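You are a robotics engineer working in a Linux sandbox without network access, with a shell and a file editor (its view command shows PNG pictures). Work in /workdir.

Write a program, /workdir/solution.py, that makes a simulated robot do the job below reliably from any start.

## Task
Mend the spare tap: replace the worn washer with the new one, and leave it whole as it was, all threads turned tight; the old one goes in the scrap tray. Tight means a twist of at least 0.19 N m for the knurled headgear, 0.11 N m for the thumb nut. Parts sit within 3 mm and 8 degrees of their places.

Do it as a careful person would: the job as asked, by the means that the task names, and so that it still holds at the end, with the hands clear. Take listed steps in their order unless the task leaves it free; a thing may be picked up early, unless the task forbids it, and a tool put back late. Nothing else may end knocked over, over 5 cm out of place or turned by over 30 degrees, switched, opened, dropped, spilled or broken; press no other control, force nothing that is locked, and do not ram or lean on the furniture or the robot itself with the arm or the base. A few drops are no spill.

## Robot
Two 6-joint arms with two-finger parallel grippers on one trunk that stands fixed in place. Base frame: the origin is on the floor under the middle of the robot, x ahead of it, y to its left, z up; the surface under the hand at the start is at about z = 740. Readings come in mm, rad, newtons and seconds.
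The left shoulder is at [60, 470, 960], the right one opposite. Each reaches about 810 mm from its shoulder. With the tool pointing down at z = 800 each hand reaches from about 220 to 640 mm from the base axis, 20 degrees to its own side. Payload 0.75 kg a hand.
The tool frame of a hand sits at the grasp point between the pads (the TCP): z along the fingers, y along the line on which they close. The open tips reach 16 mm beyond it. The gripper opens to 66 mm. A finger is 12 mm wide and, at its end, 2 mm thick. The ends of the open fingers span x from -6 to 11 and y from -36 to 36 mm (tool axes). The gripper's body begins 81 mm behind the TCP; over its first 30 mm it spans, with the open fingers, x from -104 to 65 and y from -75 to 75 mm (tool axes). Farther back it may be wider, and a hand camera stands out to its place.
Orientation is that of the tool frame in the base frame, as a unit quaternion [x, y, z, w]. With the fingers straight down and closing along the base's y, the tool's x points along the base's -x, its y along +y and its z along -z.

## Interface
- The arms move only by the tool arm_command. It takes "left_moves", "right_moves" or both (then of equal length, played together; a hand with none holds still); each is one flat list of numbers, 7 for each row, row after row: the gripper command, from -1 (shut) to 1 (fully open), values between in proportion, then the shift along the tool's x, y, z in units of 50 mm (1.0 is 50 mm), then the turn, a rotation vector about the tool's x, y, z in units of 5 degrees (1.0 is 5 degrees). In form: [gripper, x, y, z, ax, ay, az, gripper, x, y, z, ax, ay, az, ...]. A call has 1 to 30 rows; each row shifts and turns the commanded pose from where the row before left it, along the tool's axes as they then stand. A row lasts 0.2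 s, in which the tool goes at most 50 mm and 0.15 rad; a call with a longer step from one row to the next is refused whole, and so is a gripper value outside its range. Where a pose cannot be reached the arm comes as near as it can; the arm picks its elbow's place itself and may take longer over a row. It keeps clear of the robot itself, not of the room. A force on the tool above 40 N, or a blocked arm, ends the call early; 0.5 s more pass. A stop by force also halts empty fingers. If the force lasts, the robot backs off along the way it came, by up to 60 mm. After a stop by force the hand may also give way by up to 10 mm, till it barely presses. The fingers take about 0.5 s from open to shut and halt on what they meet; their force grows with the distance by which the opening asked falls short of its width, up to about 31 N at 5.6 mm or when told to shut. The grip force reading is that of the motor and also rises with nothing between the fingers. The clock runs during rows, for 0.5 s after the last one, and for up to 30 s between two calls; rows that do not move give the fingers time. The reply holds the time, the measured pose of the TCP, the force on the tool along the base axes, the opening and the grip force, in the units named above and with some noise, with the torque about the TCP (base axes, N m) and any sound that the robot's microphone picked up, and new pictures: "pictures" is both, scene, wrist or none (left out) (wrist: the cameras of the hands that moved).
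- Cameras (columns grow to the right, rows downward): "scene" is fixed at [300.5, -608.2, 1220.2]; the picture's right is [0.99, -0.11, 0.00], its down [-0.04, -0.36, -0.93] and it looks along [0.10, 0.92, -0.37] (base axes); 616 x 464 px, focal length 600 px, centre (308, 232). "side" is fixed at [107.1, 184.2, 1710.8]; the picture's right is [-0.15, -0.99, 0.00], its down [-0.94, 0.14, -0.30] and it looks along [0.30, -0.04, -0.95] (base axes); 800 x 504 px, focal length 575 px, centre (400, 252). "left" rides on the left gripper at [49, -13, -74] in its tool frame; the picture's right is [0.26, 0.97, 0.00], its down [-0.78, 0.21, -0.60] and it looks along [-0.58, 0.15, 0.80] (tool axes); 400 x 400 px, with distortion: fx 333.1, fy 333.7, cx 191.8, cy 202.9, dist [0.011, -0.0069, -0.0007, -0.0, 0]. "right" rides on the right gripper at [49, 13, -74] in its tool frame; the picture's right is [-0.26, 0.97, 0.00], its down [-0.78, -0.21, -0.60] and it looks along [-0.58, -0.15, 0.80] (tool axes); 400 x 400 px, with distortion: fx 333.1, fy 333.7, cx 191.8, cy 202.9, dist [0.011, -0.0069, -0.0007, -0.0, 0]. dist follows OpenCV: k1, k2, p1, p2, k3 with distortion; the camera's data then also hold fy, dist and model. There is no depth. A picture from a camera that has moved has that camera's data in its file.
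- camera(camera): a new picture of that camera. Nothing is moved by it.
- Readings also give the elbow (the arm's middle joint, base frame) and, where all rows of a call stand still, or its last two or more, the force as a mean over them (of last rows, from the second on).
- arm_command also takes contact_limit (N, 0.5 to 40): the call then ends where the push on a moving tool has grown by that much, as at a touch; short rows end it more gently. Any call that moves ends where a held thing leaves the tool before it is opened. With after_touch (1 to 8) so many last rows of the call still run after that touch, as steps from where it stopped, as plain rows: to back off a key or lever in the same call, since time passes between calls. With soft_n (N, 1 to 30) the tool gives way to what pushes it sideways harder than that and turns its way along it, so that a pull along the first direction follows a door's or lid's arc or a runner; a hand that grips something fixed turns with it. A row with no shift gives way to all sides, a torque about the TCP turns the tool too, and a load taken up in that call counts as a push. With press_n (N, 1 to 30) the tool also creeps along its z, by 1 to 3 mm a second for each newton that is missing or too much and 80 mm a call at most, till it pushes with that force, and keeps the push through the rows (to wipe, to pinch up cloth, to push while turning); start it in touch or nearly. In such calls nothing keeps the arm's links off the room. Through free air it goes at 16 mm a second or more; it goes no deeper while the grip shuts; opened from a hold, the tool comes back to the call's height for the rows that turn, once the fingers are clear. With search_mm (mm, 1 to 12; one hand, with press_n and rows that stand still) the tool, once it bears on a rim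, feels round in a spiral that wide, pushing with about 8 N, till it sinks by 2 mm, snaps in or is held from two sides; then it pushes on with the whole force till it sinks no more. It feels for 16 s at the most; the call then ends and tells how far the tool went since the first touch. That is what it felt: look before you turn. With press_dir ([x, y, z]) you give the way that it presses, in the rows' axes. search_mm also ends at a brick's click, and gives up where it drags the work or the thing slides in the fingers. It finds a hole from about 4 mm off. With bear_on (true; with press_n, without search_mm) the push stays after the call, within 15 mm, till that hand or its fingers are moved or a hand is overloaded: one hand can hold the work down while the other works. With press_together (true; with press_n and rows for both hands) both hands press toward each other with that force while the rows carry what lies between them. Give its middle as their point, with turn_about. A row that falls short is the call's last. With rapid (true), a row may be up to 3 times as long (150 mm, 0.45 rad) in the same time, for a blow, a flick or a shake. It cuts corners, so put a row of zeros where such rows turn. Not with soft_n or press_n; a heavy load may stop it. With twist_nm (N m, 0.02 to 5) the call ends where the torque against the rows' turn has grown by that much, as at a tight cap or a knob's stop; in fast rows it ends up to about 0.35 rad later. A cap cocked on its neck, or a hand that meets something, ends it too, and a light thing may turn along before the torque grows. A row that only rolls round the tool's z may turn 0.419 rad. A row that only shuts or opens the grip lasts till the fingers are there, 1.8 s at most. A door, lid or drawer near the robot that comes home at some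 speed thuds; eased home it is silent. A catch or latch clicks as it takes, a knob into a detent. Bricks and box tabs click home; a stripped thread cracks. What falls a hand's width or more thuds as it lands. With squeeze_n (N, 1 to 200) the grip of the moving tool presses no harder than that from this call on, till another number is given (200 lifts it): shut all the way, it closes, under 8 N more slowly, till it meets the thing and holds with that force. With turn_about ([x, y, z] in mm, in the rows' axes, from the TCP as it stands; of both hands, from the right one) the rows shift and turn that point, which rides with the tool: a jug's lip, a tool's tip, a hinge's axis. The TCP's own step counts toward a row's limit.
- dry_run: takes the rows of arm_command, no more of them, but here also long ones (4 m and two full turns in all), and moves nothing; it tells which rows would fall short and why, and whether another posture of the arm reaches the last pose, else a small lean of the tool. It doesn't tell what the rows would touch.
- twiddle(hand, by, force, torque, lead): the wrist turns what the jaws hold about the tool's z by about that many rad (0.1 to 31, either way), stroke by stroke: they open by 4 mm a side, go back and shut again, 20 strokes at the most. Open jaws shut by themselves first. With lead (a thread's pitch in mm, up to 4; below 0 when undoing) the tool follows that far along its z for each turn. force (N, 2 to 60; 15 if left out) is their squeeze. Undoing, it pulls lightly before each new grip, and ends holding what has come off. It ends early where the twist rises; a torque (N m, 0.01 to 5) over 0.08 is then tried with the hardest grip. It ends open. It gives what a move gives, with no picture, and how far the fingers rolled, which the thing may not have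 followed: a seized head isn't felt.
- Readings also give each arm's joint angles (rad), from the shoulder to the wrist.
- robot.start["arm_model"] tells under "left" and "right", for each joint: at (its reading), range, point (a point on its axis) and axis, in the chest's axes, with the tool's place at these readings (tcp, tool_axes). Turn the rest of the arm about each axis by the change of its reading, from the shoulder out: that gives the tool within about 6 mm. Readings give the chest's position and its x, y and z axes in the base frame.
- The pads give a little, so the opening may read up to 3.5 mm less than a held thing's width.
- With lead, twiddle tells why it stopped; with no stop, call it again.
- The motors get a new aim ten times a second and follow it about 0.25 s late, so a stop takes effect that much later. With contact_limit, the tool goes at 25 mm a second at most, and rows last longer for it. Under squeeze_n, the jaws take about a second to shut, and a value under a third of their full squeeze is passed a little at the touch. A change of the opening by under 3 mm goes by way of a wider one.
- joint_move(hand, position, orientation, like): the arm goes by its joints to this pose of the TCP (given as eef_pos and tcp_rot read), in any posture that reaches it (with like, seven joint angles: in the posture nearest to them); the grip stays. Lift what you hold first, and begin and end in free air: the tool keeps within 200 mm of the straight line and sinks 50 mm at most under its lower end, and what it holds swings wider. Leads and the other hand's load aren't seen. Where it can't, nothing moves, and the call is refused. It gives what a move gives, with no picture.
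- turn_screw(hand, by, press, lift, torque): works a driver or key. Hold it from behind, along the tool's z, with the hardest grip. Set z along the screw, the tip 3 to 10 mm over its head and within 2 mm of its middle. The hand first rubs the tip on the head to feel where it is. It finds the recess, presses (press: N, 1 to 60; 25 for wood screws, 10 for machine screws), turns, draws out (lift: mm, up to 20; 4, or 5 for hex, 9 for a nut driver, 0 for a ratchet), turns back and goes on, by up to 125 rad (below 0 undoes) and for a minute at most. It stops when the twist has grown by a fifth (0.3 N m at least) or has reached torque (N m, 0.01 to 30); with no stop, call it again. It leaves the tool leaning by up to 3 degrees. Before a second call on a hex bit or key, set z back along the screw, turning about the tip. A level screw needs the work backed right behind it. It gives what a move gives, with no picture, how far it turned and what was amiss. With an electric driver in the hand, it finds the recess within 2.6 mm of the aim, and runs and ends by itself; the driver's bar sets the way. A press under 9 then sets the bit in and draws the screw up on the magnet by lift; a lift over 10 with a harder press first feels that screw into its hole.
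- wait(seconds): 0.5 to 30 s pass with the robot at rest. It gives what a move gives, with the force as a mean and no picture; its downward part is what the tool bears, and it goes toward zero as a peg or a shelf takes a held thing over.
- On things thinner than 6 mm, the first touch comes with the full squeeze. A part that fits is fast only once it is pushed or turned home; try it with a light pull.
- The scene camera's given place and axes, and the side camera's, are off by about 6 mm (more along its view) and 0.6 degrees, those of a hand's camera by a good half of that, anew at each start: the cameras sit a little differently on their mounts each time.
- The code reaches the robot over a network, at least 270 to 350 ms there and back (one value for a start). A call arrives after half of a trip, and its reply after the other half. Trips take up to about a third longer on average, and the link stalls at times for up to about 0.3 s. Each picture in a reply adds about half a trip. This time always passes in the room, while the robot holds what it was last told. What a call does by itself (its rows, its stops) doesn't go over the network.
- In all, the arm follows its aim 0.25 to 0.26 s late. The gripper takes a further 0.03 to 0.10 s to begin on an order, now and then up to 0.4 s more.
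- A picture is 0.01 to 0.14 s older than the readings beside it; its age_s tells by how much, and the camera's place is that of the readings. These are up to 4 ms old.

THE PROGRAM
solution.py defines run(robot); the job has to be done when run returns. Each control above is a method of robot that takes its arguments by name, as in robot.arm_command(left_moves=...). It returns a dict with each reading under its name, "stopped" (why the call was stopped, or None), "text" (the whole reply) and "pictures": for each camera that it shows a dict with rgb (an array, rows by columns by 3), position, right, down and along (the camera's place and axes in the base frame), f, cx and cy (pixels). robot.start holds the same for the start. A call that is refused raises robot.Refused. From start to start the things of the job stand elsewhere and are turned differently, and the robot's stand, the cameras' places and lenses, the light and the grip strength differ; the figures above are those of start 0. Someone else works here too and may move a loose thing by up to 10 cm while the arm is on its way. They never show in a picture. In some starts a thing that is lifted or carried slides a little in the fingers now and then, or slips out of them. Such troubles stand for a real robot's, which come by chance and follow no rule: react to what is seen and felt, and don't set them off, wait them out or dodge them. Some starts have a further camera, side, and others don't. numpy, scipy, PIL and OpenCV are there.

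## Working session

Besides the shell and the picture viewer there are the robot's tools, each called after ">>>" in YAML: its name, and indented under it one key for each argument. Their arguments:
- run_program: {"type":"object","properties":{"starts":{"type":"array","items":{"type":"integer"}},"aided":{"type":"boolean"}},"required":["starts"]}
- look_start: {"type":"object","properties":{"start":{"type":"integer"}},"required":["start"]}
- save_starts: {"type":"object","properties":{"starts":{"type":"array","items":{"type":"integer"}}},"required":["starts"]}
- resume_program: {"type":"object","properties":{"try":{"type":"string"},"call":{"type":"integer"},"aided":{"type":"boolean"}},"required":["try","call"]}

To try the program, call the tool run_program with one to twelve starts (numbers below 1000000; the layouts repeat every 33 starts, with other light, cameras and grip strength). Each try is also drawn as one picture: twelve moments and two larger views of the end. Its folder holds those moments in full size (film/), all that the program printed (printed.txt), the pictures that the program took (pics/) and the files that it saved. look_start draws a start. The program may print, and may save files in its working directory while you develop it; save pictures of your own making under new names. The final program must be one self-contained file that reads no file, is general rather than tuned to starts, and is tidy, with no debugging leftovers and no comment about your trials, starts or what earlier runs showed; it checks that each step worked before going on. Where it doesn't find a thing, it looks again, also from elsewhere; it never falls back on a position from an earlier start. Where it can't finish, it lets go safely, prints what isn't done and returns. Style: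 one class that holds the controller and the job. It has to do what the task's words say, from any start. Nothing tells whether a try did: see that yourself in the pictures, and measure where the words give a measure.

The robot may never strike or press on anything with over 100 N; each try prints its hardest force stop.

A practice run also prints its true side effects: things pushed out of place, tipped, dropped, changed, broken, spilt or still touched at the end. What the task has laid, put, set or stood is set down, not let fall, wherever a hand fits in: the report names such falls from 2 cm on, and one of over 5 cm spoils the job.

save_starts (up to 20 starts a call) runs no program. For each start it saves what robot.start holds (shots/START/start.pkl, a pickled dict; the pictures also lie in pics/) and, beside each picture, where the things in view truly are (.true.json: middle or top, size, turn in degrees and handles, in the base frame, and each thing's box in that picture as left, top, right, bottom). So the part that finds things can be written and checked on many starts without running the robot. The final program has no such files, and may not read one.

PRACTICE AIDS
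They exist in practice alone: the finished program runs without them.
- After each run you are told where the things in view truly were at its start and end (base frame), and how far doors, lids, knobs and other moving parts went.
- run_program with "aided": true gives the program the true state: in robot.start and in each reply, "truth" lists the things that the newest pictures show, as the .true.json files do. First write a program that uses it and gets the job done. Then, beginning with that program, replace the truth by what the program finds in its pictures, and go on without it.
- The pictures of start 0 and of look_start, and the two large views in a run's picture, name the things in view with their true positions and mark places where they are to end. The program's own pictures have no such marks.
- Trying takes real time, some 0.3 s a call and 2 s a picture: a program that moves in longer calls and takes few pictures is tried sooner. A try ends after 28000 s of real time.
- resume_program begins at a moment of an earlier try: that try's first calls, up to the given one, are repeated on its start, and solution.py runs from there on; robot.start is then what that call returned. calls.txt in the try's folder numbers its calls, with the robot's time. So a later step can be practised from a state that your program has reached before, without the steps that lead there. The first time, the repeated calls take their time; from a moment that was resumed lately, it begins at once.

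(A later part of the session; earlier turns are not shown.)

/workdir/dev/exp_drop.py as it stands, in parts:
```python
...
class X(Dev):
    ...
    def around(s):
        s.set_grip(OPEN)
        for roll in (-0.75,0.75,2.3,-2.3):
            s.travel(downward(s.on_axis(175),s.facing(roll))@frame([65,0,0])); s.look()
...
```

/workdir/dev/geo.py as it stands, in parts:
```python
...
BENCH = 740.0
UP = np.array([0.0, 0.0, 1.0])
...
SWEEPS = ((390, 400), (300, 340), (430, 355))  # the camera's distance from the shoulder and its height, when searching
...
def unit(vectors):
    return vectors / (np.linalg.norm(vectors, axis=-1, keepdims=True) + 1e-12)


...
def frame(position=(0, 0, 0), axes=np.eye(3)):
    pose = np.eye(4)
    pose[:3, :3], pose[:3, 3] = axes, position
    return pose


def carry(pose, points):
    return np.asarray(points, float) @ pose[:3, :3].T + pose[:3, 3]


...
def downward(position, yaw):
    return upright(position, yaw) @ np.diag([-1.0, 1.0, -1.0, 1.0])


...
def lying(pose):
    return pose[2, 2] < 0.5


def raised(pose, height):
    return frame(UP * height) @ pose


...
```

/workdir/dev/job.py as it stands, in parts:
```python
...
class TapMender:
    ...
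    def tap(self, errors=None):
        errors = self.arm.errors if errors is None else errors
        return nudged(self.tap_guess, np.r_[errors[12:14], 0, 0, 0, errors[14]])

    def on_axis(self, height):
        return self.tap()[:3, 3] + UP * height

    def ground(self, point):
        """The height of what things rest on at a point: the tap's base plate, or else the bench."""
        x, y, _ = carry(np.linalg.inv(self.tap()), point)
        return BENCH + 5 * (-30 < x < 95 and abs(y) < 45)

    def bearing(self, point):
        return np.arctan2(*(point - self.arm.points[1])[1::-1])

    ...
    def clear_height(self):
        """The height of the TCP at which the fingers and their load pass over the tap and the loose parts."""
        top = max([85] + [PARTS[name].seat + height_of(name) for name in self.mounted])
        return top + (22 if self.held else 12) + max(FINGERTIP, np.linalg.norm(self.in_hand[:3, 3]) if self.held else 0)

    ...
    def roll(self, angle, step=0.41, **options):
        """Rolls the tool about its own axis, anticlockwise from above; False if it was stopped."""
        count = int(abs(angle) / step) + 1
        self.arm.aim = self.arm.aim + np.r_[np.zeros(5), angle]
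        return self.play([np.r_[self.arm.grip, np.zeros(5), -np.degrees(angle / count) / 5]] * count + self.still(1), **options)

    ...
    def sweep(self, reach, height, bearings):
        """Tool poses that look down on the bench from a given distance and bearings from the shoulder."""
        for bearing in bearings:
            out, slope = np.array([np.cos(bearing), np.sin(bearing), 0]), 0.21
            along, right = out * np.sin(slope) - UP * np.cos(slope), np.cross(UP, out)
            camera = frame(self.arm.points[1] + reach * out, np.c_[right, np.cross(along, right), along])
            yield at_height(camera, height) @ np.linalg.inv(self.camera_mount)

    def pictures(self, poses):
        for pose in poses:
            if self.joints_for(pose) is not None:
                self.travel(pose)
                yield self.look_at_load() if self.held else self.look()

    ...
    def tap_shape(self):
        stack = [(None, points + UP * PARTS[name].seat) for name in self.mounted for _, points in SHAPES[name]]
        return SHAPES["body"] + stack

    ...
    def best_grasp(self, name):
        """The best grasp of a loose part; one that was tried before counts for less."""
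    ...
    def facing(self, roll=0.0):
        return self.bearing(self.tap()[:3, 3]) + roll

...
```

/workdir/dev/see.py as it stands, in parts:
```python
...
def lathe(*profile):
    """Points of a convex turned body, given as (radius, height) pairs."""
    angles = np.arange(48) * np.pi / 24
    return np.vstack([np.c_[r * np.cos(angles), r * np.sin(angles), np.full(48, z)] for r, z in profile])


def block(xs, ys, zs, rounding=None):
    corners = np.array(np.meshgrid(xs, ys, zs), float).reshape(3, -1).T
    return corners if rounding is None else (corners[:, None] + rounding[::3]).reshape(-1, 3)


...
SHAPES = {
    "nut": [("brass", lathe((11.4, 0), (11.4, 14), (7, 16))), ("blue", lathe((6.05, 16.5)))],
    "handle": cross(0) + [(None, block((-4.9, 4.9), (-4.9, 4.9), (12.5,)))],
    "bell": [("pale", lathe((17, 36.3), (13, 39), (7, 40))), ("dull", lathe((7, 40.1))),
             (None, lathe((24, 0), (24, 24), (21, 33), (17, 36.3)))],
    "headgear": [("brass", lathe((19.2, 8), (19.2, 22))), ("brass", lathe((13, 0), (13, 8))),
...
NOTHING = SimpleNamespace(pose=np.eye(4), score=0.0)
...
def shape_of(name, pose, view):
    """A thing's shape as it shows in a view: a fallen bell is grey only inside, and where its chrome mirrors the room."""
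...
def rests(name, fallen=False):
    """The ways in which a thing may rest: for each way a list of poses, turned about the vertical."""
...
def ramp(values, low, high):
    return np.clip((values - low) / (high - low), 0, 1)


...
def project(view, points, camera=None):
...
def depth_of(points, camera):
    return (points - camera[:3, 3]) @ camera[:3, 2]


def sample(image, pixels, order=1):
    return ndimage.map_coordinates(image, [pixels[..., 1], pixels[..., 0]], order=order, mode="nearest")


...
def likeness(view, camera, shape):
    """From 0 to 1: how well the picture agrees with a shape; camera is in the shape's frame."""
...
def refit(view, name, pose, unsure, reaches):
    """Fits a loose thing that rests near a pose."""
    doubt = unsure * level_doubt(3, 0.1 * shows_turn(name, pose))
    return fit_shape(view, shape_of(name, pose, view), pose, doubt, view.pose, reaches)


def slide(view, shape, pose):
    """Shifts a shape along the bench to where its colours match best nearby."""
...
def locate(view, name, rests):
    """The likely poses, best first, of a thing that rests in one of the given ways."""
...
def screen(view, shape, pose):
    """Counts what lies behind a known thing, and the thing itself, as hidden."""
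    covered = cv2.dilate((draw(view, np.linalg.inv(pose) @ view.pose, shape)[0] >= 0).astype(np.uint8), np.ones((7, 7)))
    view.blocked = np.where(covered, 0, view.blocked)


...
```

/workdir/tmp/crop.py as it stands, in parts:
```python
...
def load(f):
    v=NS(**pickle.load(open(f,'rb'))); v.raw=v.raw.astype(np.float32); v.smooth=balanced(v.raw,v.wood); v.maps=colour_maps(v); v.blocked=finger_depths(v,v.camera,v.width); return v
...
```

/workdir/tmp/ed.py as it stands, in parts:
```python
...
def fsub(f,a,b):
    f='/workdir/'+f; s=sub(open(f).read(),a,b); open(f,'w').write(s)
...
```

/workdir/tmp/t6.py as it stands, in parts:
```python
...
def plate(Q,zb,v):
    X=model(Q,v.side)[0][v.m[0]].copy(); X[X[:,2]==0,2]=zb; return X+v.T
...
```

```bash
cd /workdir; cat dev/see.py
```

```text
from geo import *


def lathe(*profile):
    """Points of a convex turned body, given as (radius, height) pairs."""
    angles = np.arange(48) * np.pi / 24
    return np.vstack([np.c_[r * np.cos(angles), r * np.sin(angles), np.full(48, z)] for r, z in profile])


def block(xs, ys, zs, rounding=None):
    corners = np.array(np.meshgrid(xs, ys, zs), float).reshape(3, -1).T
    return corners if rounding is None else (corners[:, None] + rounding[::3]).reshape(-1, 3)


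def ball(radius):
    return lathe(*[(radius * np.cos(a), radius * np.sin(a)) for a in np.linspace(-1.4, 1.4, 7)])


def cross(base):
    arm = block((10, 26.3), (-1.9, 1.9), (base + 4.1, base + 7.9), ball(3.7))
    arms = [("red", arm @ turn(UP * k * np.pi / 2)) for k in range(4)]
    return [("red", lathe((11.5, base), (11.5, base + 12.4)))] + arms


def washer(colour, foot):
    return [(colour, lathe((12.6, 6), (12.6, 8))), (foot, lathe((12.5, 0), (12.5, 6))),
            (colour, lathe((5.6, 8), (5.6, 38), (4.6, 39)))]


# A shape is a list of convex pieces, each with its colour (None: any), standing on z = 0.
SHAPES = {
    "nut": [("brass", lathe((11.4, 0), (11.4, 14), (7, 16))), ("blue", lathe((6.05, 16.5)))],
    "handle": cross(0) + [(None, block((-4.9, 4.9), (-4.9, 4.9), (12.5,)))],
    "bell": [("pale", lathe((17, 36.3), (13, 39), (7, 40))), ("dull", lathe((7, 40.1))),
             (None, lathe((24, 0), (24, 24), (21, 33), (17, 36.3)))],
    "headgear": [("brass", lathe((19.2, 8), (19.2, 22))), ("brass", lathe((13, 0), (13, 8))),
                 ("brass", lathe((12, 22), (12, 35), (9, 38))), ("brass", lathe((6, 38), (6, 54))),
                 ("brass", block((-4, 4), (-4, 4), (54, 66))), ("brass", lathe((2.9, 66), (2.9, 75), (2, 76)))],
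    "worn washer": washer("green", None),
    "new washer": washer("brass", None),
    "tray": [("dark", block((-32, 32), (-49.5, 49.5), (0, 26), lathe((10, 0))))],
    "body": [("blue", block((-30, 95), (-45, 45), (0, 5))), ("blue", block((18, 42), (-67, 67), (0, 3))),
             (None, lathe((10, 18), (17.5, 24), (17.5, 70))), (None, lathe((25, 69), (25, 78))),
             (None, lathe((27, 5), (18, 66)) + [62, 0, 0]),
             (None, block((0, 62), (-18, 18), (25, 70))), ("brass", block((-55, -25), (-4, 4), (50, 58))),
             (None, block((-75, -20), (-11, 11), (25, 60)))],
}
SHAPES["spindle"] = SHAPES["headgear"][:2:-1]
SHAPES["tap"] = SHAPES["body"] + cross(124) + [(None, lathe((24, 78), (24, 112))), (None, lathe((12, 137), (12, 153)))]
TIPPED = {"worn washer": [1.8], "new washer": [1.8], "headgear": [1.88], "nut": [np.pi / 2, np.pi],
          "bell": [np.pi / 2, 1.95, 2.3, np.pi]}  # the tilts at which a part can come to rest after a fall
SQUARE_TURNS = np.radians(np.arange(0, 90, 1.5))
WOOD = np.array([143, 119, 93], np.float32)  # pictures are balanced so that the bench has this colour
NOTHING = SimpleNamespace(pose=np.eye(4), score=0.0)


def points_of(name):
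    return np.vstack([points for _, points in SHAPES[name]])


def height_of(name):
    return points_of(name)[:, 2].max()


def radius_of(name):
    return np.linalg.norm(points_of(name)[:, :2], axis=1).max()


def shape_of(name, pose, view):
    """A thing's shape as it shows in a view: a fallen bell is grey only inside, and where its chrome mirrors the room."""
    if name != "bell" or not lying(pose):
        return SHAPES[name]
    points = points_of(name)
    normals = unit(np.vstack([points - np.outer(points[:, 2].clip(0, 21), UP), -UP]))  # the last is that of the rim
    sight = unit(carry(np.linalg.inv(pose), view.pose[:3, 3]) - 20 * UP)
    facing = normals @ sight
    skyward = (facing > 0) & ((2 * facing[:, None] * normals - sight) @ pose[2, :3] > -0.2)
    flank, mouth = points[skyward[:-1]], lathe((24 if skyward[-1] else 21, 0))
    pieces = [piece for piece, shows in ((flank, len(flank) > 12), (mouth, facing[-1] > 0.1)) if shows]
    return [("grey", piece) for piece in pieces or [points]]


def resting(name, tilt):
    """The pose of a part that is tilted by a rotation vector and has its lowest point at z = 0."""
    axes = turn(tilt)
    return frame(-UP * (points_of(name) @ axes[2]).min(), axes)


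def rests(name, fallen=False):
    """The ways in which a thing may rest: for each way a list of poses, turned about the vertical."""
    yaws = np.radians(np.arange(0, {"handle": 90, "tray": 180, "tap": 360}.get(name, 1), 15))
    levels = [BENCH] + [BENCH + height_of("nut")] * (name == "handle")
    ways = [[upright(UP * level, yaw) for yaw in yaws] for level in levels]
    for tilt in TIPPED.get(name, []) * fallen:
        pose = resting(name, [0, tilt, 0])
        ways.append([upright(UP * BENCH, np.radians(yaw)) @ pose for yaw in range(180, 540, 15 if shows_turn(name, pose) else 360)])
    return ways


def shows_turn(name, pose):
    return name in ("tray", "handle") or abs(pose[2, 2]) < 0.8


def level_doubt(shift, spin):
    """The doubt of a pose that can only shift along the bench and turn on it."""
    return np.r_[shift, shift, 1e-3, 1e-5, 1e-5, max(spin, 1e-5)]


def ramp(values, low, high):
    return np.clip((values - low) / (high - low), 0, 1)


def wood_colour(views):
    """The bench's colour: that of the warm part of pictures whose rest is mostly grey."""
    pixels = np.vstack([view.raw.reshape(-1, 3) for view in views])
    warmth = np.log((pixels[:, 0] + 6) / (pixels[:, 2] + 6))
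    return np.median(pixels[warmth > np.percentile(warmth, [20, 90]).mean()], axis=0)


def balanced(raw, wood):
    """A picture freed of the camera's brightness and colour cast."""
    ratios = np.log((raw + 6) / (wood + 6))
    wooden = (np.ptp(ratios, axis=-1) < 0.15) & (abs(ratios[..., 1]) < 0.6)
    return raw * (WOOD / (np.median(raw[wooden], axis=0) if wooden.sum() > 500 else wood))


def colour_maps(view):
    """How much each pixel looks like each material."""
    r, light, b = np.log((view.smooth + 6) / (WOOD + 6)).transpose(2, 0, 1)
    warm, yellow = r - light, light - b
    red, blue = ramp(warm, 0.3, 0.6), ramp(-yellow, 0.26, 0.42)
    grey = ramp(-yellow - warm, 0.12, 0.24) * (1 - blue)
    pale = grey * ramp(light, -0.6, -0.3)
    glare = ramp(np.maximum(view.raw, view.smooth)[..., 1], 215, 240) * ramp(light, 0.3, 0.45)
    glare *= np.maximum(ramp(yellow, -0.14, -0.08), ramp(cv2.blur(pale, (61, 61)), 0.25, 0.15))
    green, near = view.smooth[..., 1], np.ones((7, 7))
    halo = cv2.dilate(1 - pale, near) * ramp((cv2.erode(green, near) + cv2.dilate(green, near)) / 2 - green, -15, 15)
    return {"red": red, "blue": blue, "green": ramp(-warm, 0.24, 0.4) * ramp(yellow, -0.25, -0.15),
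            "brass": np.maximum(ramp(yellow, 0.06, 0.26) * (1 - red) * ramp(warm, -0.3, -0.2), glare),
            "grey": grey, "pale": pale, "dull": np.maximum(1 - pale, halo), "dark": grey * ramp(-light, -0.1, 0.1),
            "wood": ramp(-abs(yellow) - abs(warm), -0.2, -0.14) * ramp(light, -0.8, -0.6)}


def make_view(picture):
    return SimpleNamespace(
        raw=cv2.GaussianBlur(np.asarray(picture["rgb"], np.float32), (0, 0), 0.7),
        given=frame(picture["position"], square([picture[k] for k in ("right", "down", "along")])),
        focal=np.array([picture["f"], picture.get("fy", picture["f"])]),
        centre=np.array([picture["cx"], picture["cy"]]), dist=np.array(picture.get("dist", np.zeros(5)), float))


def finger_depths(view, camera, width):
    """For each pixel, the depth at which a finger blocks the sight; camera is in the tool's frame."""
    pixels = np.indices(view.smooth.shape[:2])[::-1].transpose(1, 2, 0)
    rays = np.dstack([(pixels - view.centre) / view.focal, np.ones(pixels.shape[:2])]) @ camera[:3, :3].T
    depths = np.full(pixels.shape[:2], np.inf)
    for side in (-1, 1):
        faces = np.array([[0, -side, -0.09], [0, side, 0.42], [-1, 0, 0.34], [1, 0, 0.24], [0, 0, 1]])
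        limits = np.array([-1.2 - width / 2, 9.2 + width / 2, 7.5, 12.8, 16])
        slopes = rays @ faces.T
        crossings = (limits - faces @ camera[:3, 3]) / np.where(slopes == 0, 1e-9, slopes)
        near, far = np.where(slopes < 0, crossings, 0).max(-1), np.where(slopes < 0, np.inf, crossings).min(-1)
        depths = np.minimum(depths, np.where(near < far, near, np.inf))
    return depths


def project(view, points, camera=None):
    camera = view.pose if camera is None else camera
    local = (np.asarray(points, float) - camera[:3, 3]) @ camera[:3, :3]
    depth = np.maximum(local[..., 2], 1.0)
    x, y = np.clip(local[..., 0] / depth, -2, 2), np.clip(local[..., 1] / depth, -2, 2)
    k1, k2, p1, p2, k3 = view.dist
    r = x * x + y * y
    gain = 1 + r * (k1 + r * (k2 + r * k3))
    bent = [x * gain + 2 * p1 * x * y + p2 * (r + 2 * x * x), y * gain + p1 * (r + 2 * y * y) + 2 * p2 * x * y]
    return np.stack(bent, -1) * view.focal + view.centre


def on_level(view, pixel, height):
    flat = cv2.undistortPoints(((np.asarray(pixel, float) - view.centre) / view.focal).reshape(1, 1, 2), np.eye(3), view.dist)
    ray = view.pose[:3, :3] @ np.r_[flat.ravel(), 1]
    return view.pose[:3, 3] + ray * (height - view.pose[2, 3]) / min(ray[2], -0.05)


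def depth_of(points, camera):
    return (points - camera[:3, 3]) @ camera[:3, 2]


def sample(image, pixels, order=1):
    return ndimage.map_coordinates(image, [pixels[..., 1], pixels[..., 0]], order=order, mode="nearest")


def inside(view, pixels):
    return ((pixels > 3) & (pixels < np.array(view.smooth.shape[1::-1]) - 4)).all(-1)


def unblocked(view, camera, points, tangents):
    shown = sample(view.blocked, project(view, points, camera), 0) > depth_of(points, camera)
    return points[shown], tangents[shown]


def find_edges(view, camera, points, tangents, reach, signal, inner, outer, channels=None):
    """Looks across an outline (inside on the tangent's left) for a drop in signal from an inner to an outer area.
    The edge is then put where the channels (or else the signal) change fastest."""
    pixels = project(view, points, camera)
    along = project(view, points + 0.1 * tangents, camera) - pixels
    normals = unit(along[:, ::-1] * [-1, 1])
    steps = np.arange(-reach - 3, reach + 3.01, 0.5)
    track = pixels[:, None] + normals[:, None] * steps[:, None]
    values = sample(signal, track)
    drop = np.roll(values, 2, 1) - np.roll(values, -2, 1)
    valid = (np.roll(sample(inner, track), 5, 1) > 0.5) & (np.roll(sample(outer, track), -5, 1) > 0.5)
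    valid &= inside(view, track) & (drop >= np.roll(drop, 1, 1)) & (drop >= np.roll(drop, -1, 1))
    valid[:, :6] = valid[:, -6:] = False
    best = np.where(valid, drop * (1 - 0.4 * abs(steps) / reach), 0).argmax(1)
    rows = np.arange(len(best))
    found = valid[rows, best] & (drop[rows, best] > 0.04)
    change = sum(np.gradient(sample(channel, track), axis=1) ** 2 for channel in channels or [signal])
    best = (change * (abs(np.arange(len(steps)) - best[:, None]) <= 3)).argmax(1).clip(1, len(steps) - 2)
    before, peak, after = (change[rows, best + i] for i in (-1, 0, 1))
    shift = steps[best] + 0.25 * np.clip((before - after) / (before - 2 * peak + after - 1e-9), -1, 1)
    return np.c_[points, pixels + normals * shift[:, None], normals][found & (peak >= before) & (peak >= after)]


def misfit(view, camera, edges):
    return ((project(view, edges[:, :3], camera) - edges[:, 3:5]) * edges[:, 5:]).sum(1)


def line(start, end, count, trim=0.08):
    start, end = np.array(start, float), np.array(end, float)
    points = start + (end - start) * np.linspace(trim, 1 - trim, count)[:, None]
    return points, np.tile(unit(end - start), (count, 1))


def ring(centre, radius):
    spokes = lathe((1, 0))[::3]
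    return np.array(centre) + radius * spokes, np.cross(UP, spokes)


def outline(pieces):
    return [np.vstack(column) for column in zip(*pieces)]


def plate_edges(view, camera, reach):
    """Edges of the blue base plate, its lugs, its screws and the nut's blue dot; camera is in the tap's frame."""
    sides = []
    for x0, x1, y0, y1, top, skip in ((-30, 95, -44.9, 44.9, 5, None), (18, 42, 45, 67, 3.1, 0), (18, 42, -67, -45, 3.1, 2)):
        corners = np.array([[x0, y0], [x1, y0], [x1, y1], [x0, y1], [x0, y0]], float)
        for i in set(range(4)) - {skip}:
            a, b = corners[i:i + 2]
            height = 1.9 if (camera[:2, 3] - a) @ [b[1] - a[1], a[0] - b[0]] > 0 else top
            sides.append(line([*a, height], [*b, height], int(np.linalg.norm(b - a) / 3.3)))
    red, blueness = view.smooth[..., 0] / 255, (view.smooth[..., 2] - view.smooth[..., 0]) / 255
    blue, wood = view.maps["blue"], view.maps["wood"]
    sides, screws, dot = (unblocked(view, camera, *outline(pieces)) for pieces in (
        sides, [ring((30, y, 6.4), 4.45) for y in (-57, 57)], [ring((0, 0, 153), 6)]))
    return np.vstack([find_edges(view, camera, *sides, reach, blueness, blue, wood),
                      find_edges(view, camera, *screws, reach, red, red + 0.15, blue),
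                      find_edges(view, camera, *dot, reach, blueness, blue, 1 - blue)])


def finger_edges(view, camera, reach):
    pieces = []
    for side in (-1, 1):
        path = np.array([[12.5, 10.4, -4.7], [8.45, 2, 15.3], [8.45, 0, 15.3], [-1.5, 0, 15.3], [-8.3, 1.8, -4.7]])
        path[:, 1] = side * (path[:, 1] + view.width / 2)
        pieces += [line(*path[i:i + 2][::side], 10, 0.15) for i in (0, 2, 3)]
    light = view.smooth.max(-1) / 255
    return find_edges(view, camera, *outline(pieces), reach, -light, 0.775 - light, light + 0.165)


def draw(view, camera, shape):
    """Which piece of a shape shows at each pixel (-1: none), and the corners of each piece's outline."""
    labels, hulls = np.full(view.smooth.shape[:2], -1, np.int16), {}
    offsets = [points.mean(0) - camera[:3, 3] for _, points in shape]
    for index in np.argsort([-abs(offset[2]) - 0.01 * np.linalg.norm(offset) for offset in offsets]):
        points = shape[index][1]
        pixels = project(view, points, camera)
        hull = cv2.convexHull(pixels.astype(np.float32), clockwise=True, returnPoints=False).ravel()
        cv2.fillConvexPoly(labels, np.rint(pixels[hull] * 16).astype(np.int32), int(index), shift=4)
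        hulls[index] = points[hull]
    return labels, hulls


def shape_edges(view, camera, reach, shape):
    """The edges found where a shape's pieces border on another colour.
    Seen from the side, shiny round parts fade into the bench, so that only their hue tells where they end."""
    channels = cv2.split(view.smooth) if camera[2, 3] > 0.45 * np.linalg.norm(camera[:3, 3]) else None
    labels, hulls = draw(view, camera, shape)
    names = np.array([name or "any" for name, _ in shape] + ["around"])
    spacing = 2.5 * depth_of(np.zeros(3), camera) / view.focal[0]
    edges = [np.zeros((0, 7))]
    for index, hull in hulls.items():
        name = names[index]
        if name == "any":
            continue
        loop = np.vstack([hull, hull[:1]])
        way = np.r_[0, np.linalg.norm(np.diff(loop, axis=0), axis=1).cumsum()]
        marks = np.arange(0, way[-1], spacing)
        points, ahead = (np.transpose([np.interp(marks + on, way, column, period=way[-1]) for column in loop.T]) for on in (0, 0.2))
        pixels = project(view, points, camera)
        along = project(view, ahead, camera) - pixels
        across = 2 * unit(along[:, ::-1] * [-1, 1])
        beyond = names[sample(labels, pixels + across, 0)]
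        shown = (sample(labels, pixels - across, 0) == index) & (beyond != name) & (beyond != "any")
        shown &= (beyond == "around") | (index > 0)
        colour = view.maps[name]
        edges.append(find_edges(view, camera, *unblocked(view, camera, points[shown], (ahead - points)[shown] * 5), reach,
                                colour, colour, 1 - colour, channels))
    return np.vstack(edges)


def stencil(view, camera, shape):
    """The areas (colour, mask) that a shape would show, and the band around it."""
    labels = draw(view, camera, shape)[0]
    names = np.array([name or "any" for name, _ in shape] + ["around"])
    areas = [(name, (names == name)[labels]) for name in sorted(set(names) - {"any", "around"})]
    areas = [(name, area) for name, area in areas if name == shape[0][0] or cv2.erode(np.uint8(area), np.ones((5, 5))).any()]
    away = cv2.distanceTransform((labels < 0).astype(np.uint8), cv2.DIST_L2, 3)
    return areas, (away > 1) & (away < 2.5 + 3 * view.focal[0] / max(depth_of(np.zeros(3), camera), 50))


def likeness(view, camera, shape):
    """From 0 to 1: how well the picture agrees with a shape; camera is in the shape's frame."""
    areas, band = stencil(view, camera, shape)
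    middle = shape[0][1].mean(0)
    clear = view.blocked > depth_of(middle, camera) + 10
    if not inside(view, project(view, middle, camera)) or not (band & clear).any():
        return 0.0
    shares = [view.maps[name][area & clear].sum() / max((area & clear).sum(), 0.5 * area.sum(), 1) for name, area in areas]
    framed = inside(view, project(view, np.vstack([points for _, points in shape]), camera)).mean()
    return float(np.prod(shares) ** (1 / len(shares)) * (1 - view.maps[shape[0][0]][band & clear].mean()) * framed ** 0.5)


def fit_pose(view, guess, doubt, measure, reaches, camera_of=lambda pose: pose, noise=0.33):
    """Moves a pose, by about doubt at most, until a known outline lies on the edges in a picture."""
    x = np.zeros(6)
    for reach in reaches:
        edges = measure(view, camera_of(nudged(guess, x * doubt)), reach)
        if len(edges) < 8:
            return None

        def residuals(x):
            return np.r_[misfit(view, camera_of(nudged(guess, x * doubt)), edges) * 2 / reach / noise, x]
        x = least_squares(residuals, x, loss="soft_l1", max_nfev=20).x
    pose = nudged(guess, x * doubt)
    errors = misfit(view, camera_of(pose), edges)
    good = abs(errors) < 2.5 * noise
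    return SimpleNamespace(pose=pose, edges=edges[good], errors=errors[good], count=good.sum(), share=good.mean())


def weighed(view, fit, scatter):
    """A fitted camera pose, freed of its first guess, and a matrix that turns a departure from it into deviations."""
    steps = np.r_[0.01, 0.01, 0.01, 1e-4, 1e-4, 1e-4]
    slopes = np.array([misfit(view, nudged(fit.pose, step), fit.edges) - fit.errors for step in np.diag(steps)]).T / steps / 0.3
    information = slopes.T @ slopes + np.diag(1e-4 / scatter ** 2)
    weight = np.linalg.inv(np.linalg.inv(information) + np.diag(scatter ** 2))
    pose = nudged(fit.pose, -np.linalg.solve(information, slopes.T @ fit.errors / 0.3))
    return pose, np.linalg.cholesky((weight + weight.T) / 2).T


def fit_shape(view, shape, guess, doubt, camera, reaches):
    """The fitted pose of a shape, given in the same frame as the camera, with its likeness."""
    def camera_of(pose):
        return np.linalg.inv(pose) @ camera
    fit = fit_pose(view, guess, doubt, partial(shape_edges, shape=shape), reaches, camera_of, 0.8)
    pose = fit.pose if fit else guess
    return SimpleNamespace(pose=pose, score=likeness(view, camera_of(pose), shape) if fit else 0.0, fit=fit)


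def refit(view, name, pose, unsure, reaches):
    """Fits a loose thing that rests near a pose."""
    doubt = unsure * level_doubt(3, 0.1 * shows_turn(name, pose))
    return fit_shape(view, shape_of(name, pose, view), pose, doubt, view.pose, reaches)


def slide(view, shape, pose):
    """Shifts a shape along the bench to where its colours match best nearby."""
    areas, band = stencil(view, np.linalg.inv(pose) @ view.pose, shape)
    left, top, width, height = cv2.boundingRect(band.astype(np.uint8))
    if not width:
        return 0.0, pose
    margin = min(width, height) // 3 + 4
    layers = [(name, area / max(area.sum(), 1) / len(areas)) for name, area in areas] + [(shape[0][0], band / -band.sum())]
    response = 0
    for name, weights in layers:
        colour = np.pad(np.where(np.isinf(view.blocked), view.maps[name], 0.3), margin, constant_values=0.3)
        response = response + cv2.matchTemplate(
            colour[top:top + height + 2 * margin, left:left + width + 2 * margin].astype(np.float32),
            weights[top:top + height, left:left + width].astype(np.float32), cv2.TM_CCORR)
    _, score, _, corner = cv2.minMaxLoc(response)
    middle = carry(pose, shape[0][1].mean(0))
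    return score, frame(on_level(view, project(view, middle) + corner - margin, middle[2]) - middle) @ pose


def locate(view, name, rests):
    """The likely poses, best first, of a thing that rests in one of the given ways."""
    material, points = ("grey", points_of(name)) if name == "bell" and lying(rests[0]) else SHAPES[name][0]
    middle = carry(rests[0], points.mean(0))
    size = 0.25 * np.ptp(points, axis=0).max() * view.focal[0] / (view.pose[2, 3] - middle[2])
    colour = view.maps[material] * np.isinf(view.blocked).astype(np.float32)
    heat = cv2.GaussianBlur(colour, (0, 0), size) - 0.7 * cv2.GaussianBlur(colour, (0, 0), 3 * size)
    peaks = np.argwhere((heat == ndimage.maximum_filter(heat, int(3 * size) + 1)) & (heat > 0.13))
    found = []
    for pixel in sorted(peaks, key=lambda peak: -heat[tuple(peak)])[:10]:
        spot = on_level(view, pixel[::-1], middle[2])
        starts = [frame((spot - carry(rest, points.mean(0))) * [1, 1, 0]) @ rest for rest in rests]
        score, pose = max((slide(view, shape_of(name, start, view), start) for start in starts), key=lambda result: result[0])
        if score > 0.25:
            shape, doubt = shape_of(name, pose, view), level_doubt(5, 0.15 * (len(rests) > 1))
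            found.append(fit_shape(view, shape, slide(view, shape, pose)[1], doubt, view.pose, (6, 3, 2)))
    return sorted(found, key=lambda sighting: -sighting.score)


def screen(view, shape, pose):
    """Counts what lies behind a known thing, and the thing itself, as hidden."""
    covered = cv2.dilate((draw(view, np.linalg.inv(pose) @ view.pose, shape)[0] >= 0).astype(np.uint8), np.ones((7, 7)))
    view.blocked = np.where(covered, 0, view.blocked)


def square_scores(view, foot):
    """How well the edges of the spindle's square show at each of SQUARE_TURNS, for a headgear standing at foot."""
    camera = frame(-foot) @ view.pose
    scores, light = [], np.log(view.smooth.sum(-1) + 30)
    for angle in SQUARE_TURNS:
        corners = np.array([[4, 4, 0], [-4, 4, 0], [-4, -4, 0], [4, -4, 0]]) @ turn(-UP * angle)
        facing = [(camera[:3, 3] - (a + b) / 2) @ (a + b) > 0 for a, b in zip(corners, np.roll(corners, -1, 0))]
        pieces = []
        for i, (a, b) in enumerate(zip(corners, np.roll(corners, -1, 0))):
            pieces += [line(a + UP * z, b + UP * z, 10, 0.1) for z in (54, 65.7) if facing[i]]
            pieces += [line(a + UP * 54, a + UP * 66, 10, 0.1)] * int(facing[i] or facing[i - 1])
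        points, tangents = outline(pieces)
        pixels = project(view, points, camera)
        along = project(view, points + 0.1 * tangents, camera) - pixels
        normals = unit(along[:, ::-1] * [-1, 1])
        track = sample(light, pixels[:, None] + normals[:, None] * np.arange(-3, 3.1, 0.5)[:, None])
        steps = np.clip(track[:, 3:] - track[:, :-3], -0.25, 0.25).reshape(len(pieces), 10, -1)
        lengths = np.linalg.norm(along, axis=1).reshape(-1, 10).mean(1)
        scores.append(np.average(abs(steps.mean(1)).max(1), weights=lengths))
    return np.array(scores)
```

```bash
cd /workdir; cat tmp/ed.py; cp dev/see.py tmp/see_073.py; cp dev/job.py tmp/job_073.py; cp dev/geo.py tmp/geo_073.py; cat dev/geo.py; cat dev/dbg2.py
```

```text
def sub(s,a,b,n=1):
    assert s.count(a)>=1,a
    assert n!=1 or s.count(a)==1,a
    return s.replace(a,b)
def cut(s,a,b,new):
    assert s.count(a)==1,a
    i=s.index(a); j=s.index(b,i); return s[:i]+new+s[j:]
def fsub(f,a,b):
    f='/workdir/'+f; s=sub(open(f).read(),a,b); open(f,'w').write(s)
def fcut(f,a,b,new):
    f='/workdir/'+f; s=cut(open(f).read(),a,b,new); open(f,'w').write(s)
"""Mends the spare tap: strips it, swaps the washer and builds it up again, with the left hand and its camera.

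Lengths are in mm and angles in rad. Poses are 4 x 4 matrices, in the base frame unless said otherwise.
"""
from contextlib import suppress
from functools import partial
from itertools import product
from types import SimpleNamespace

import cv2
import numpy as np
from scipy import ndimage
from scipy.optimize import least_squares
from scipy.spatial import ConvexHull
from scipy.spatial.transform import Rotation

BENCH = 740.0
UP = np.array([0.0, 0.0, 1.0])
OPEN = 66.0
FINGERTIP = 16.0
STROKE = np.radians(300)
STEEPEST = np.radians(44)  # the lean at which the gripper's body still clears the bench
LEANS = np.radians([50, 10, 44])  # the most that a loaded hand may lean: camera down, sideways, camera up
SWEEPS = ((390, 400), (300, 340), (430, 355))  # the camera's distance from the shoulder and its height, when searching

MOVING = [0, 1, 3, 4, 5, 6]  # the readings of the six joints that move
FINE = [1, 3, 4, 5]  # shoulder and wrist: enough for small corrections, and free of the elbow's stick-slip
SAG = np.array([0, -7, 2.5, 8, -4, -3]) / 1000  # the middle of the band within which a joint trails its aim
STICK = np.array([4, 13, 8.5, 1, 1, 4]) / 1000  # half that band for a joint at rest
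SLIDE = np.array([3.5, 10, 6, 1, 1, 4]) / 1000  # and for one that moves


def part(seat, entry, hold, ahead, waist, width, opening, thread=None):
    """seat, entry: the height of its foot on the tap, and where it first meets the tap on its way down;
    hold, ahead: where the TCP stands above and behind its foot; waist: how far up it is gripped when it has fallen over;
    width, opening: of the fingers on it and around it."""
    return SimpleNamespace(seat=seat, entry=entry, hold=hold, ahead=ahead, waist=waist, width=width, opening=opening,
                           thread=thread)


def threaded(pitch, length, tight, lowest):
    """tight: the twist that is asked for, in N m; lowest: the TCP's height at which the turning fingers clear the tap."""
    return SimpleNamespace(pitch=pitch, length=length, tight=tight, lowest=lowest)


PARTS = {
    "nut": part(136.5, 146, 17, 0.5, 8, 21.8, 36, threaded(1, 6.5, 0.11, 155.5)),
    "handle": part(124, 146, 3, 3, 6, 58, 66),
    "bell": part(78, 106, 20, 2, 15, 47.3, 66),
    "headgear": part(70, 97, 22, 0.5, 16, 37.2, 52, threaded(2, 6, 0.19, 98)),
    "worn washer": part(58, 78, 40, 2.5, 30, 10.5, 30),
    "new washer": part(58, 78, 40, 2.5, 30, 10.5, 30),
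}


class Setback(Exception):
    """A step did not work."""


# ---- geometry

def unit(vectors):
    return vectors / (np.linalg.norm(vectors, axis=-1, keepdims=True) + 1e-12)


def turn(vector):
    return cv2.Rodrigues(np.asarray(vector, float))[0]


def turn_of(matrix):
    return Rotation.from_matrix(matrix).as_rotvec()


def frame(position=(0, 0, 0), axes=np.eye(3)):
    pose = np.eye(4)
    pose[:3, :3], pose[:3, 3] = axes, position
    return pose


def carry(pose, points):
    return np.asarray(points, float) @ pose[:3, :3].T + pose[:3, 3]


def nudged(pose, step):
    return frame(pose[:3, 3] + step[:3], turn(step[3:]) @ pose[:3, :3])


def gap(pose, other):
    return np.r_[pose[:3, 3] - other[:3, 3], turn_of(pose[:3, :3] @ other[:3, :3].T)]


def alike(pose, other):
    return (abs(gap(pose, other)) < [8, 8, 8, 0.6, 0.6, 0.6]).all()


def square(axes):
    u, _, vt = np.linalg.svd(np.array(axes, float).T)
    return u @ vt


def upright(position, yaw=0.0):
    return frame(position, turn(UP * yaw))


def downward(position, yaw):
    return upright(position, yaw) @ np.diag([-1.0, 1.0, -1.0, 1.0])


def yaw_of(pose):
    return np.arctan2(-pose[0, 1], pose[1, 1])


def lean_of(pose):
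    """How far a pose's z axis is from pointing straight down."""
    return np.arccos(np.clip(-pose[2, 2], -1, 1))


def lying(pose):
    return pose[2, 2] < 0.5


def raised(pose, height):
    return frame(UP * height) @ pose


def at_height(pose, height):
    return raised(pose, BENCH + height - pose[2, 3])


def apart(point, other):
    return np.linalg.norm((point - other)[..., :2], axis=-1)


def wrap(angle, period=2 * np.pi):
    return (angle + period / 2) % period - period / 2
import sys, pickle, os, time, traceback, importlib
from job import *
import job, see
np.set_printoptions(precision=2, suppress=True, linewidth=220)
TN={'nut':'thumb nut','handle':'cross handle','bell':'bell cover','headgear':'knurled headgear','worn washer':'worn washer','new washer':'new washer','tray':'scrap tray'}
QUIET={'can_reach','slanted_grasps','footprint','vacant','on_bench','ground','pictures','outward','move_above','on_map','chart','settings','top_grasps','side_grasps','wanted_lean','read_arm','forward','inverse','true_tool','tool','tap','on_axis','bearing','joints_for','call','take_in','rows_to','still','play','drive','miss','clear_height','placed','tap_shape','sight_tap','sight_fingers','sweep','grip_is_deep','calibrate','heights','roomiest','rolls','gripping','carrying','facing','persist','look','move','trim','travel'}
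def short(a,s=None):
    if isinstance(a,np.ndarray) and a.shape==(4,4):
        o=s.tap()[:3,3] if s is not None and hasattr(s,'tap_guess') else 0
        return f"<{a[:3,3]-o} y{np.degrees(yaw_of(a)):.0f} l{np.degrees(a[:2,2])}>"
    if isinstance(a,SimpleNamespace):
        if hasattr(a,'smooth'): return f'view{getattr(a,"k","")}'
        return '{'+' '.join(f'{k}={short(v,s)}' for k,v in vars(a).items() if k not in('fit','edges','errors'))+'}'
    if isinstance(a,(float,np.floating)): return f'{a:.2f}'
    if isinstance(a,np.ndarray) and a.size>12: return f'arr{a.shape}'
    return str(a)[:90]
def upgrade(s):
    s.tried_places=[]
    if not hasattr(s,'stood'): s.stood={n:p[:3,3] for n,p in s.places.items()}
    if hasattr(s,'survey'):
        s.upset=set(); s.false_leads=[]; s.tried_grasps=[]; s.bare,s.papered=np.zeros((2,190,140),bool)
        for v in s.survey: Dev.fill(s,v); s.chart(v)
        del s.survey
class Dev(TapMender):
    def __init__(s,robot,state=None):
        s.f=open('log.txt','w'); s.n=0; s.k=0; s.depth=0; s.t0=robot.start.get('truth'); s.tr=s.t0; s.true_tap=None
        for t in s.t0 or []:
            if t['name']=='bell cover': s.true_tap=np.r_[t['centre'][:2],740]
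        if state:
            d=pickle.load(open(state,'rb')); s.__dict__.update(d); s.robot=robot; s.depth=0
            upgrade(s)
        else: super().__init__(robot)
        def w2(view,name,pose,*a):
            r=see.refit(view,name,pose,*a)
            if hasattr(view,'k'): s.overlay(view,shape_of(name,pose,view),r,view.pose); s.say('· refit',view.k,short(r,s))
            return r
        job.refit=w2
        for fn in ('fit_shape',):
            def w(*a,_f=getattr(see,fn),**k):
                r=_f(*a,**k); s.last_fit=(a[1],r,a[4]); 
                if hasattr(a[0],'k'): s.overlay(a[0],a[1],r,a[4])
                return r
            setattr(job,fn,w)
    def fill(s,v):
        v.raw=(v.raw if hasattr(v,'raw') else v.smooth).astype(np.float32); s.wood=getattr(s,'wood',WOOD); s.placed(v)
    def overlay(s,v,shape,r,camera):
        k=2; im=cv2.resize(v.smooth,None,fx=k,fy=k,interpolation=cv2.INTER_CUBIC).clip(0,255).astype(np.uint8); cam=np.linalg.inv(r.pose)@camera
        for h in draw(v,cam,shape)[1].values(): cv2.polylines(im,[np.rint(((project(v,h,cam)+.5)*k-.5)*16).astype(np.int32)],True,(0,255,255),1,cv2.LINE_AA,4)
        if r.fit:
            for p in r.fit.edges[:,3:5]: cv2.circle(im,tuple(np.rint((p+.5)*k-.5).astype(int)),1,(255,0,255),-1)
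        cv2.putText(im,f'{v.k} {r.score:.2f}',(5,25),0,0.9,(255,255,255),2); cv2.imwrite(f'o{v.k:03d}.jpg',im[...,::-1])
    def say(s,*a): print(f'[{s.n} {s.now["clock"]:.0f}s]' if hasattr(s,'now') else '','  '*s.depth,*a,file=s.f,flush=True)
    def st(s):
        r=s.now; a=s.arm; sd=a.side
        return f"{short(s.tool(),s)} j5 {a.joints[5]:.2f} F{np.array(r.get(sd+'_mean force',r[sd+'_wrist_force']))} Mz {a.torque} w {a.width}"
    def call(s,name,**k):
        r=super().call(name,**k); s.n+=1
        if r.get('truth'): s.tr=r['truth']
        ex={a:b for a,b in r.items() if a not in ('text','pictures','truth','clock','taken','chest position','chest axes') and not a.startswith(('left_','right_')) and 'allow a turn' not in a and 'stops so' not in a and b is not None}
        if ex: s.say('!!',name,ex)
        return r
    def drive(s,joints,*a,**k):
        A=s.arm; rec=dict(n=s.n,q0=A.joints.copy(),aim0=A.aim.copy(),goal=joints.copy(),held=s.held,args=(a,k),side=A.side)
        r=super().drive(joints,*a,**k); rec.update(q1=A.joints.copy(),aim1=A.aim.copy(),ok=r)
        with open('drives.pkl','ab') as f: pickle.dump(rec,f)
        return r
    def move(s,pose,*a,**k):
        r=super().move(pose,*a,**k); m=s.miss(pose); s.say('· move',m[:3],np.degrees(m[3:]),s.st()); return r
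    def trim(s,pose,*a,**k):
        r=super().trim(pose,*a,**k); m=s.miss(pose); s.say('· trim',m[:3],np.degrees(m[3:]),s.st()); return r
    def true_parts(s):
        if s.true_tap is None: return ''
        R=turn(UP*(s.bearing(s.tap()[:3,3])-s.bearing(s.true_tap)))[:2,:2]
        return ' | '.join(f"{n} {(R@(np.array(t['centre'][:2])-s.true_tap[:2])).round(1)} z{t['foot_top_z'][0]-740:.1f} y{t['yaw']} t{t['tilt']}" for n in TN for t in s.tr if t['name']==TN[n] and (n==s.held or n==getattr(s,'topic',None)))
    def look(s):
        v=super().look(); s.k+=1; v.k=s.k
        d={k:x for k,x in vars(v).items() if k not in('smooth','maps','blocked')}
        d.update(raw=v.raw.astype(np.float16),wood=s.wood,tool=s.tool(),tap=s.tap(),tr=s.tr,true_tap=s.true_tap,held=s.held,in_hand=s.in_hand,places=dict(s.places),mounted=list(s.mounted))
        pickle.dump(d,open(f'v{s.k:03d}.pkl','wb')); s.say('· look',s.k,s.true_parts()); return v
    def mark(s,name):
        d={k:v for k,v in s.__dict__.items() if k not in('robot','f','recover','last_fit','tap_sights','finger_sights')}
        d['now']={k:v for k,v in s.now.items() if k!='pictures'}
        pickle.dump(d,open(f'state_{s.n}.pkl','wb')); s.say('MARK',name,s.n)
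def wrapped(name,f):
    def g(s,*a,**k):
        if name in('take_off','put_on','withdraw'): s.mark(f'{name} {a}')
        if a and isinstance(a[0],str) and a[0] in TN: s.topic=a[0]
        t=time.process_time(); s.say('>',name,*[short(x,s) for x in a],*[f'{q}={short(x,s)}' for q,x in k.items()]); s.depth+=1
        try:
            r=f(s,*a,**k)
        except Setback as e:
            s.depth-=1; s.say('X',name,e)
            if name in('take_off','put_on') and s.true_tap is not None: s.topic=a[0]; s.look()
            raise
        s.depth-=1
        ex=''
        if name=='close_on':
            ih=s.in_hand; ex=f"in_hand {ih[:3,3]} tilt {np.degrees(ih[:2,2])} part {short(s.tool()@ih,s)} w {s.arm.width} "
        if name=='look_at_load': ex=f'in_hand {s.in_hand[:3,3]}'
        if name=='recentre': ex=f'tap {s.tap()[:2,3]}'
        if name in('study_tap','find_tap','get_bearings'): E=s.arm.errors; ex=f"rms {s.calibrate():.2f} {len(s.tap_sights)} {len(s.finger_sights)} {np.degrees(E[:5])} {E[5:9]} {np.degrees(E[9:12])} tap {s.tap()[:2,3]} {np.degrees(yaw_of(s.tap())):.1f}"
        if name in('roll','set_grip'): ex=s.st()
        if r is not None or ex: s.say('<',name,'' if r is None else short(r,s),ex)
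        return r
    return g
for name,f in list(vars(TapMender).items()):
    if callable(f) and not isinstance(f,staticmethod) and not name.startswith('_') and name not in QUIET: setattr(Dev,name,wrapped(name,f))
def run(robot,state=None):
    e=Dev(robot,state)
    try: e.mend()
    except Exception: e.say(traceback.format_exc()); print(traceback.format_exc()[-600:])
    print('calls',e.n,'looks',e.k,'clock',e.now['clock'])
def go_on(robot,state,steps,upset=()):
    e=Dev(robot,'/workdir/runs/'+state); e.upset|=set(upset)
    try:
        for f,n in steps: e.persist(getattr(e,f),n)
    except Exception: e.say(traceback.format_exc()); print(traceback.format_exc()[-300:])
    print('calls',e.n,'looks',e.k,'clock',e.now['clock'])
```

```bash
cd /workdir/tmp; cat > e90.py <<'EOF'
from ed import *
fsub('dev/see.py','''def square_scores(view, foot):''','''def rim_evidence(view, camera):
    """What speaks for (or, below 0, against) the rim of a fallen bell's mouth; camera is in the bell's frame."""
    if unit(camera[:3, 3])[2] > -0.1:
        return 0.0
    pixels, scale = project(view, lathe((21.5, 0)), camera), view.focal[0] / depth_of(np.zeros(3), camera)
    across = max(1, 0.7 * scale) * unit((np.roll(pixels, -1, 0) - np.roll(pixels, 1, 0))[:, ::-1] * [-1, 1])
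    rims = pixels + scale * block(range(-4, 5), range(-4, 5), (0,))[:, None, :2]
    light = np.log(view.smooth.sum(-1) + 30)
    track = np.array([sample(light, rims + across * step) for step in range(-2, 3)])
    return 0.6 * (ramp(abs(track[2:] - track[:-2]).max(0), 0.05, 0.3).mean(1).max() - 0.6)


def bell_sighting(view, guess):
    """A sighting of the bell near a pose, with its tilt and direction kept."""
    shape = shape_of("bell", guess, view)
    pose = slide(view, shape, guess)[1]
    camera = np.linalg.inv(pose) @ view.pose
    return SimpleNamespace(pose=pose, score=likeness(view, camera, shape) + rim_evidence(view, camera))


def square_scores(view, foot):''')
fsub('dev/job.py','''    def spot(self, view, name, false_leads=()):
        """The best sighting, in one picture, of a loose thing on the bench or on the tap's base plate."""
        screen(view, self.tap_shape()[2:], self.tap())
        for other, pose in self.places.items():
            may_hold_it = other == "tray" and name != "bell"
            if other != name and not may_hold_it and likeness(view, np.linalg.inv(pose) @ view.pose, SHAPES[other]) > 0.6:
                screen(view, SHAPES[other], pose)
        sightings = [seen for poses in rests(name, name in self.upset) for seen in locate(view, name, poses)]
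        if name in self.places:
            sightings.append(refit(view, name, self.places[name], 1.5, (10, 6, 3, 2)))
''','''    def around(self, point, lowest):
        """Tool poses that look at a point from four sides."""
        above = np.r_[point[:2], BENCH + max(self.clear_height(), lowest)]
        return [downward(above, self.bearing(point) + roll) @ frame([65, 0, 0]) for roll in (-2.3, -0.75, 0.75, 2.3)]

    def screen_others(self, view, name):
        screen(view, self.tap_shape()[2:], self.tap())
        for other, pose in self.places.items():
            may_hold_it = other == "tray" and name != "bell"
            if other != name and not may_hold_it and likeness(view, np.linalg.inv(pose) @ view.pose, SHAPES[other]) > 0.6:
                screen(view, SHAPES[other], pose)

    def spot(self, view, name, false_leads=()):
        """The best sighting, in one picture, of a loose thing on the bench or on the tap's base plate."""
        self.screen_others(view, name)
        sightings = [seen for poses in rests(name, name in self.upset) for seen in locate(view, name, poses)]
        if name in self.places:
            sightings.append(refit(view, name, self.places[name], 1.5, (10, 6, 3, 2)))
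            sightings[-1].score *= 1.3 if name == "bell" and lying(self.places[name]) else 1
''')
fsub('dev/job.py','''        best, above = NOTHING, self.on_axis(max(self.clear_height(), 175))
        rounds = [self.sweep(*sweep, self.facing(np.array([0, 0.28, -0.28, -0.56, 0.56]))) for sweep in SWEEPS]
        rounds.insert(1, [downward(above, self.facing(roll)) @ frame([65, 0, 0]) for roll in (-2.3, -0.75, 0.75, 2.3)])
        self.places.pop(name, None)
''','''        rounds = [self.sweep(*sweep, self.facing(np.array([0, 0.28, -0.28, -0.56, 0.56]))) for sweep in SWEEPS]
        rounds.insert(1, self.around(self.on_axis(0), 175))
        best = NOTHING
        self.places.pop(name, None)
''')
fsub('dev/job.py','''    def stayed(self, name, view):''','''    def study_bell(self):
        """Finds how the fallen bell lies from pictures all round it, as one picture of its chrome tells too little."""
        middle = carry(self.places["bell"], UP * 20)
        guesses = [frame((middle - carry(rest, UP * 20)) * [1, 1, 0]) @ rest for way in rests("bell", True) for rest in way]
        sightings = []
        for view in self.pictures(self.around(middle, 150)):
            self.screen_others(view, "bell")
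            if np.isinf(sample(view.blocked, project(view, [middle]), 0)[0]):
                sightings.append([bell_sighting(view, guess) for guess in guesses])
        if sightings:
            best = max(zip(*sightings), key=lambda group: sum(seen.score for seen in group))
            self.places["bell"] = raised(frame(np.median([seen.pose[:3, 3] for seen in best], axis=0), best[0].pose[:3, :3]),
                                         self.ground(middle) - BENCH)

    def stayed(self, name, view):''')
fsub('dev/job.py','''        for _ in range(5):
            expected, grasp = self.places[name], self.best_grasp(name)
''','''        for _ in range(5):
            if name == "bell" and lying(self.places[name]):
                self.study_bell()
            expected, grasp = self.places[name], self.best_grasp(name)
''')
fsub('dev/dbg2.py',"QUIET={'can_reach',","QUIET={'around','screen_others','can_reach',")
fsub('dev/dbg2.py',"        if name=='look_at_load': ex=","        if name=='study_bell': P=s.places['bell']; ex=f'{carry(P,UP*20)-s.tap()[:3,3]} tilt {np.degrees(np.arccos(P[2,2])):.0f} az {np.degrees(np.arctan2(P[1,2],P[0,2])):.0f}'\n        if name=='look_at_load': ex=")
EOF
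python e90.py; cd /workdir; printf "import sys; sys.path.insert(0,'/workdir/dev')\nfrom rec import run\n" > solution.py; cd dev; python -c "import rec"; cd ../tmp; cat > q6.py <<'EOF'
from crop import *
H,D=pickle.load(open('q4.pkl','rb'))
for d in D[:40:8]:
    v=load(f"/workdir/runs/{d['run']}/v{d['k']:03d}.pkl"); c=d['c']
    S=[bell_sighting(v,frame((c-carry(h,UP*20))*[1,1,0])@h).score for h in H]; R=d['R']
    print(abs(np.array(S)-(R[:,1]+0.6*(R[:,4]>0)*(R[:,5]-0.6))).max())
EOF
python q6.py; grep -n "MARK dropped" /workdir/runs/056_start{1,6,9,20,23}/log.txt
```

```text
3.995014030699906e-08
7.375365718154114e-08
6.142028730060645e-08
5.3880726103017196e-08
4.6738849401872784e-08
/workdir/runs/056_start1/log.txt:231:[89 222s]  MARK dropped nut 89
/workdir/runs/056_start1/log.txt:274:[115 287s]  MARK dropped handle 115
/workdir/runs/056_start1/log.txt:316:[141 354s]  MARK dropped bell 141
/workdir/runs/056_start1/log.txt:419:[184 458s]  MARK dropped headgear 184
/workdir/runs/056_start1/log.txt:439:[197 491s]  MARK dropped worn washer 197
/workdir/runs/056_start1/log.txt:490:[227 559s]  MARK dropped new washer 227
/workdir/runs/056_start6/log.txt:243:[99 245s]  MARK dropped nut 99
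/workdir/runs/056_start6/log.txt:288:[127 317s]  MARK dropped handle 127
/workdir/runs/056_start6/log.txt:332:[154 384s]  MARK dropped bell 154
/workdir/runs/056_start6/log.txt:439:[201 505s]  MARK dropped headgear 201
/workdir/runs/056_start6/log.txt:479:[226 566s]  MARK dropped worn washer 226
/workdir/runs/056_start6/log.txt:528:[255 643s]  MARK dropped new washer 255
/workdir/runs/056_start9/log.txt:234:[91 225s]  MARK dropped nut 91
/workdir/runs/056_start9/log.txt:274:[114 279s]  MARK dropped handle 114
/workdir/runs/056_start9/log.txt:315:[138 338s]  MARK dropped bell 138
/workdir/runs/056_start9/log.txt:422:[184 448s]  MARK dropped headgear 184
/workdir/runs/056_start9/log.txt:461:[209 508s]  MARK dropped worn washer 209
/workdir/runs/056_start9/log.txt:511:[238 576s]  MARK dropped new washer 238
/workdir/runs/056_start20/log.txt:236:[93 235s]  MARK dropped nut 93
/workdir/runs/056_start20/log.txt:279:[119 300s]  MARK dropped handle 119
/workdir/runs/056_start20/log.txt:320:[143 363s]  MARK dropped bell 143
/workdir/runs/056_start20/log.txt:425:[188 472s]  MARK dropped headgear 188
/workdir/runs/056_start20/log.txt:445:[201 506s]  MARK dropped worn washer 201
/workdir/runs/056_start20/log.txt:496:[230 569s]  MARK dropped new washer 230
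/workdir/runs/056_start23/log.txt:234:[90 224s]  MARK dropped nut 90
/workdir/runs/056_start23/log.txt:277:[116 288s]  MARK dropped handle 116
/workdir/runs/056_start23/log.txt:320:[142 358s]  MARK dropped bell 142
/workdir/runs/056_start23/log.txt:429:[190 478s]  MARK dropped headgear 190
/workdir/runs/056_start23/log.txt:468:[214 536s]  MARK dropped worn washer 214
/workdir/runs/056_start23/log.txt:518:[243 610s]  MARK dropped new washer 243
```

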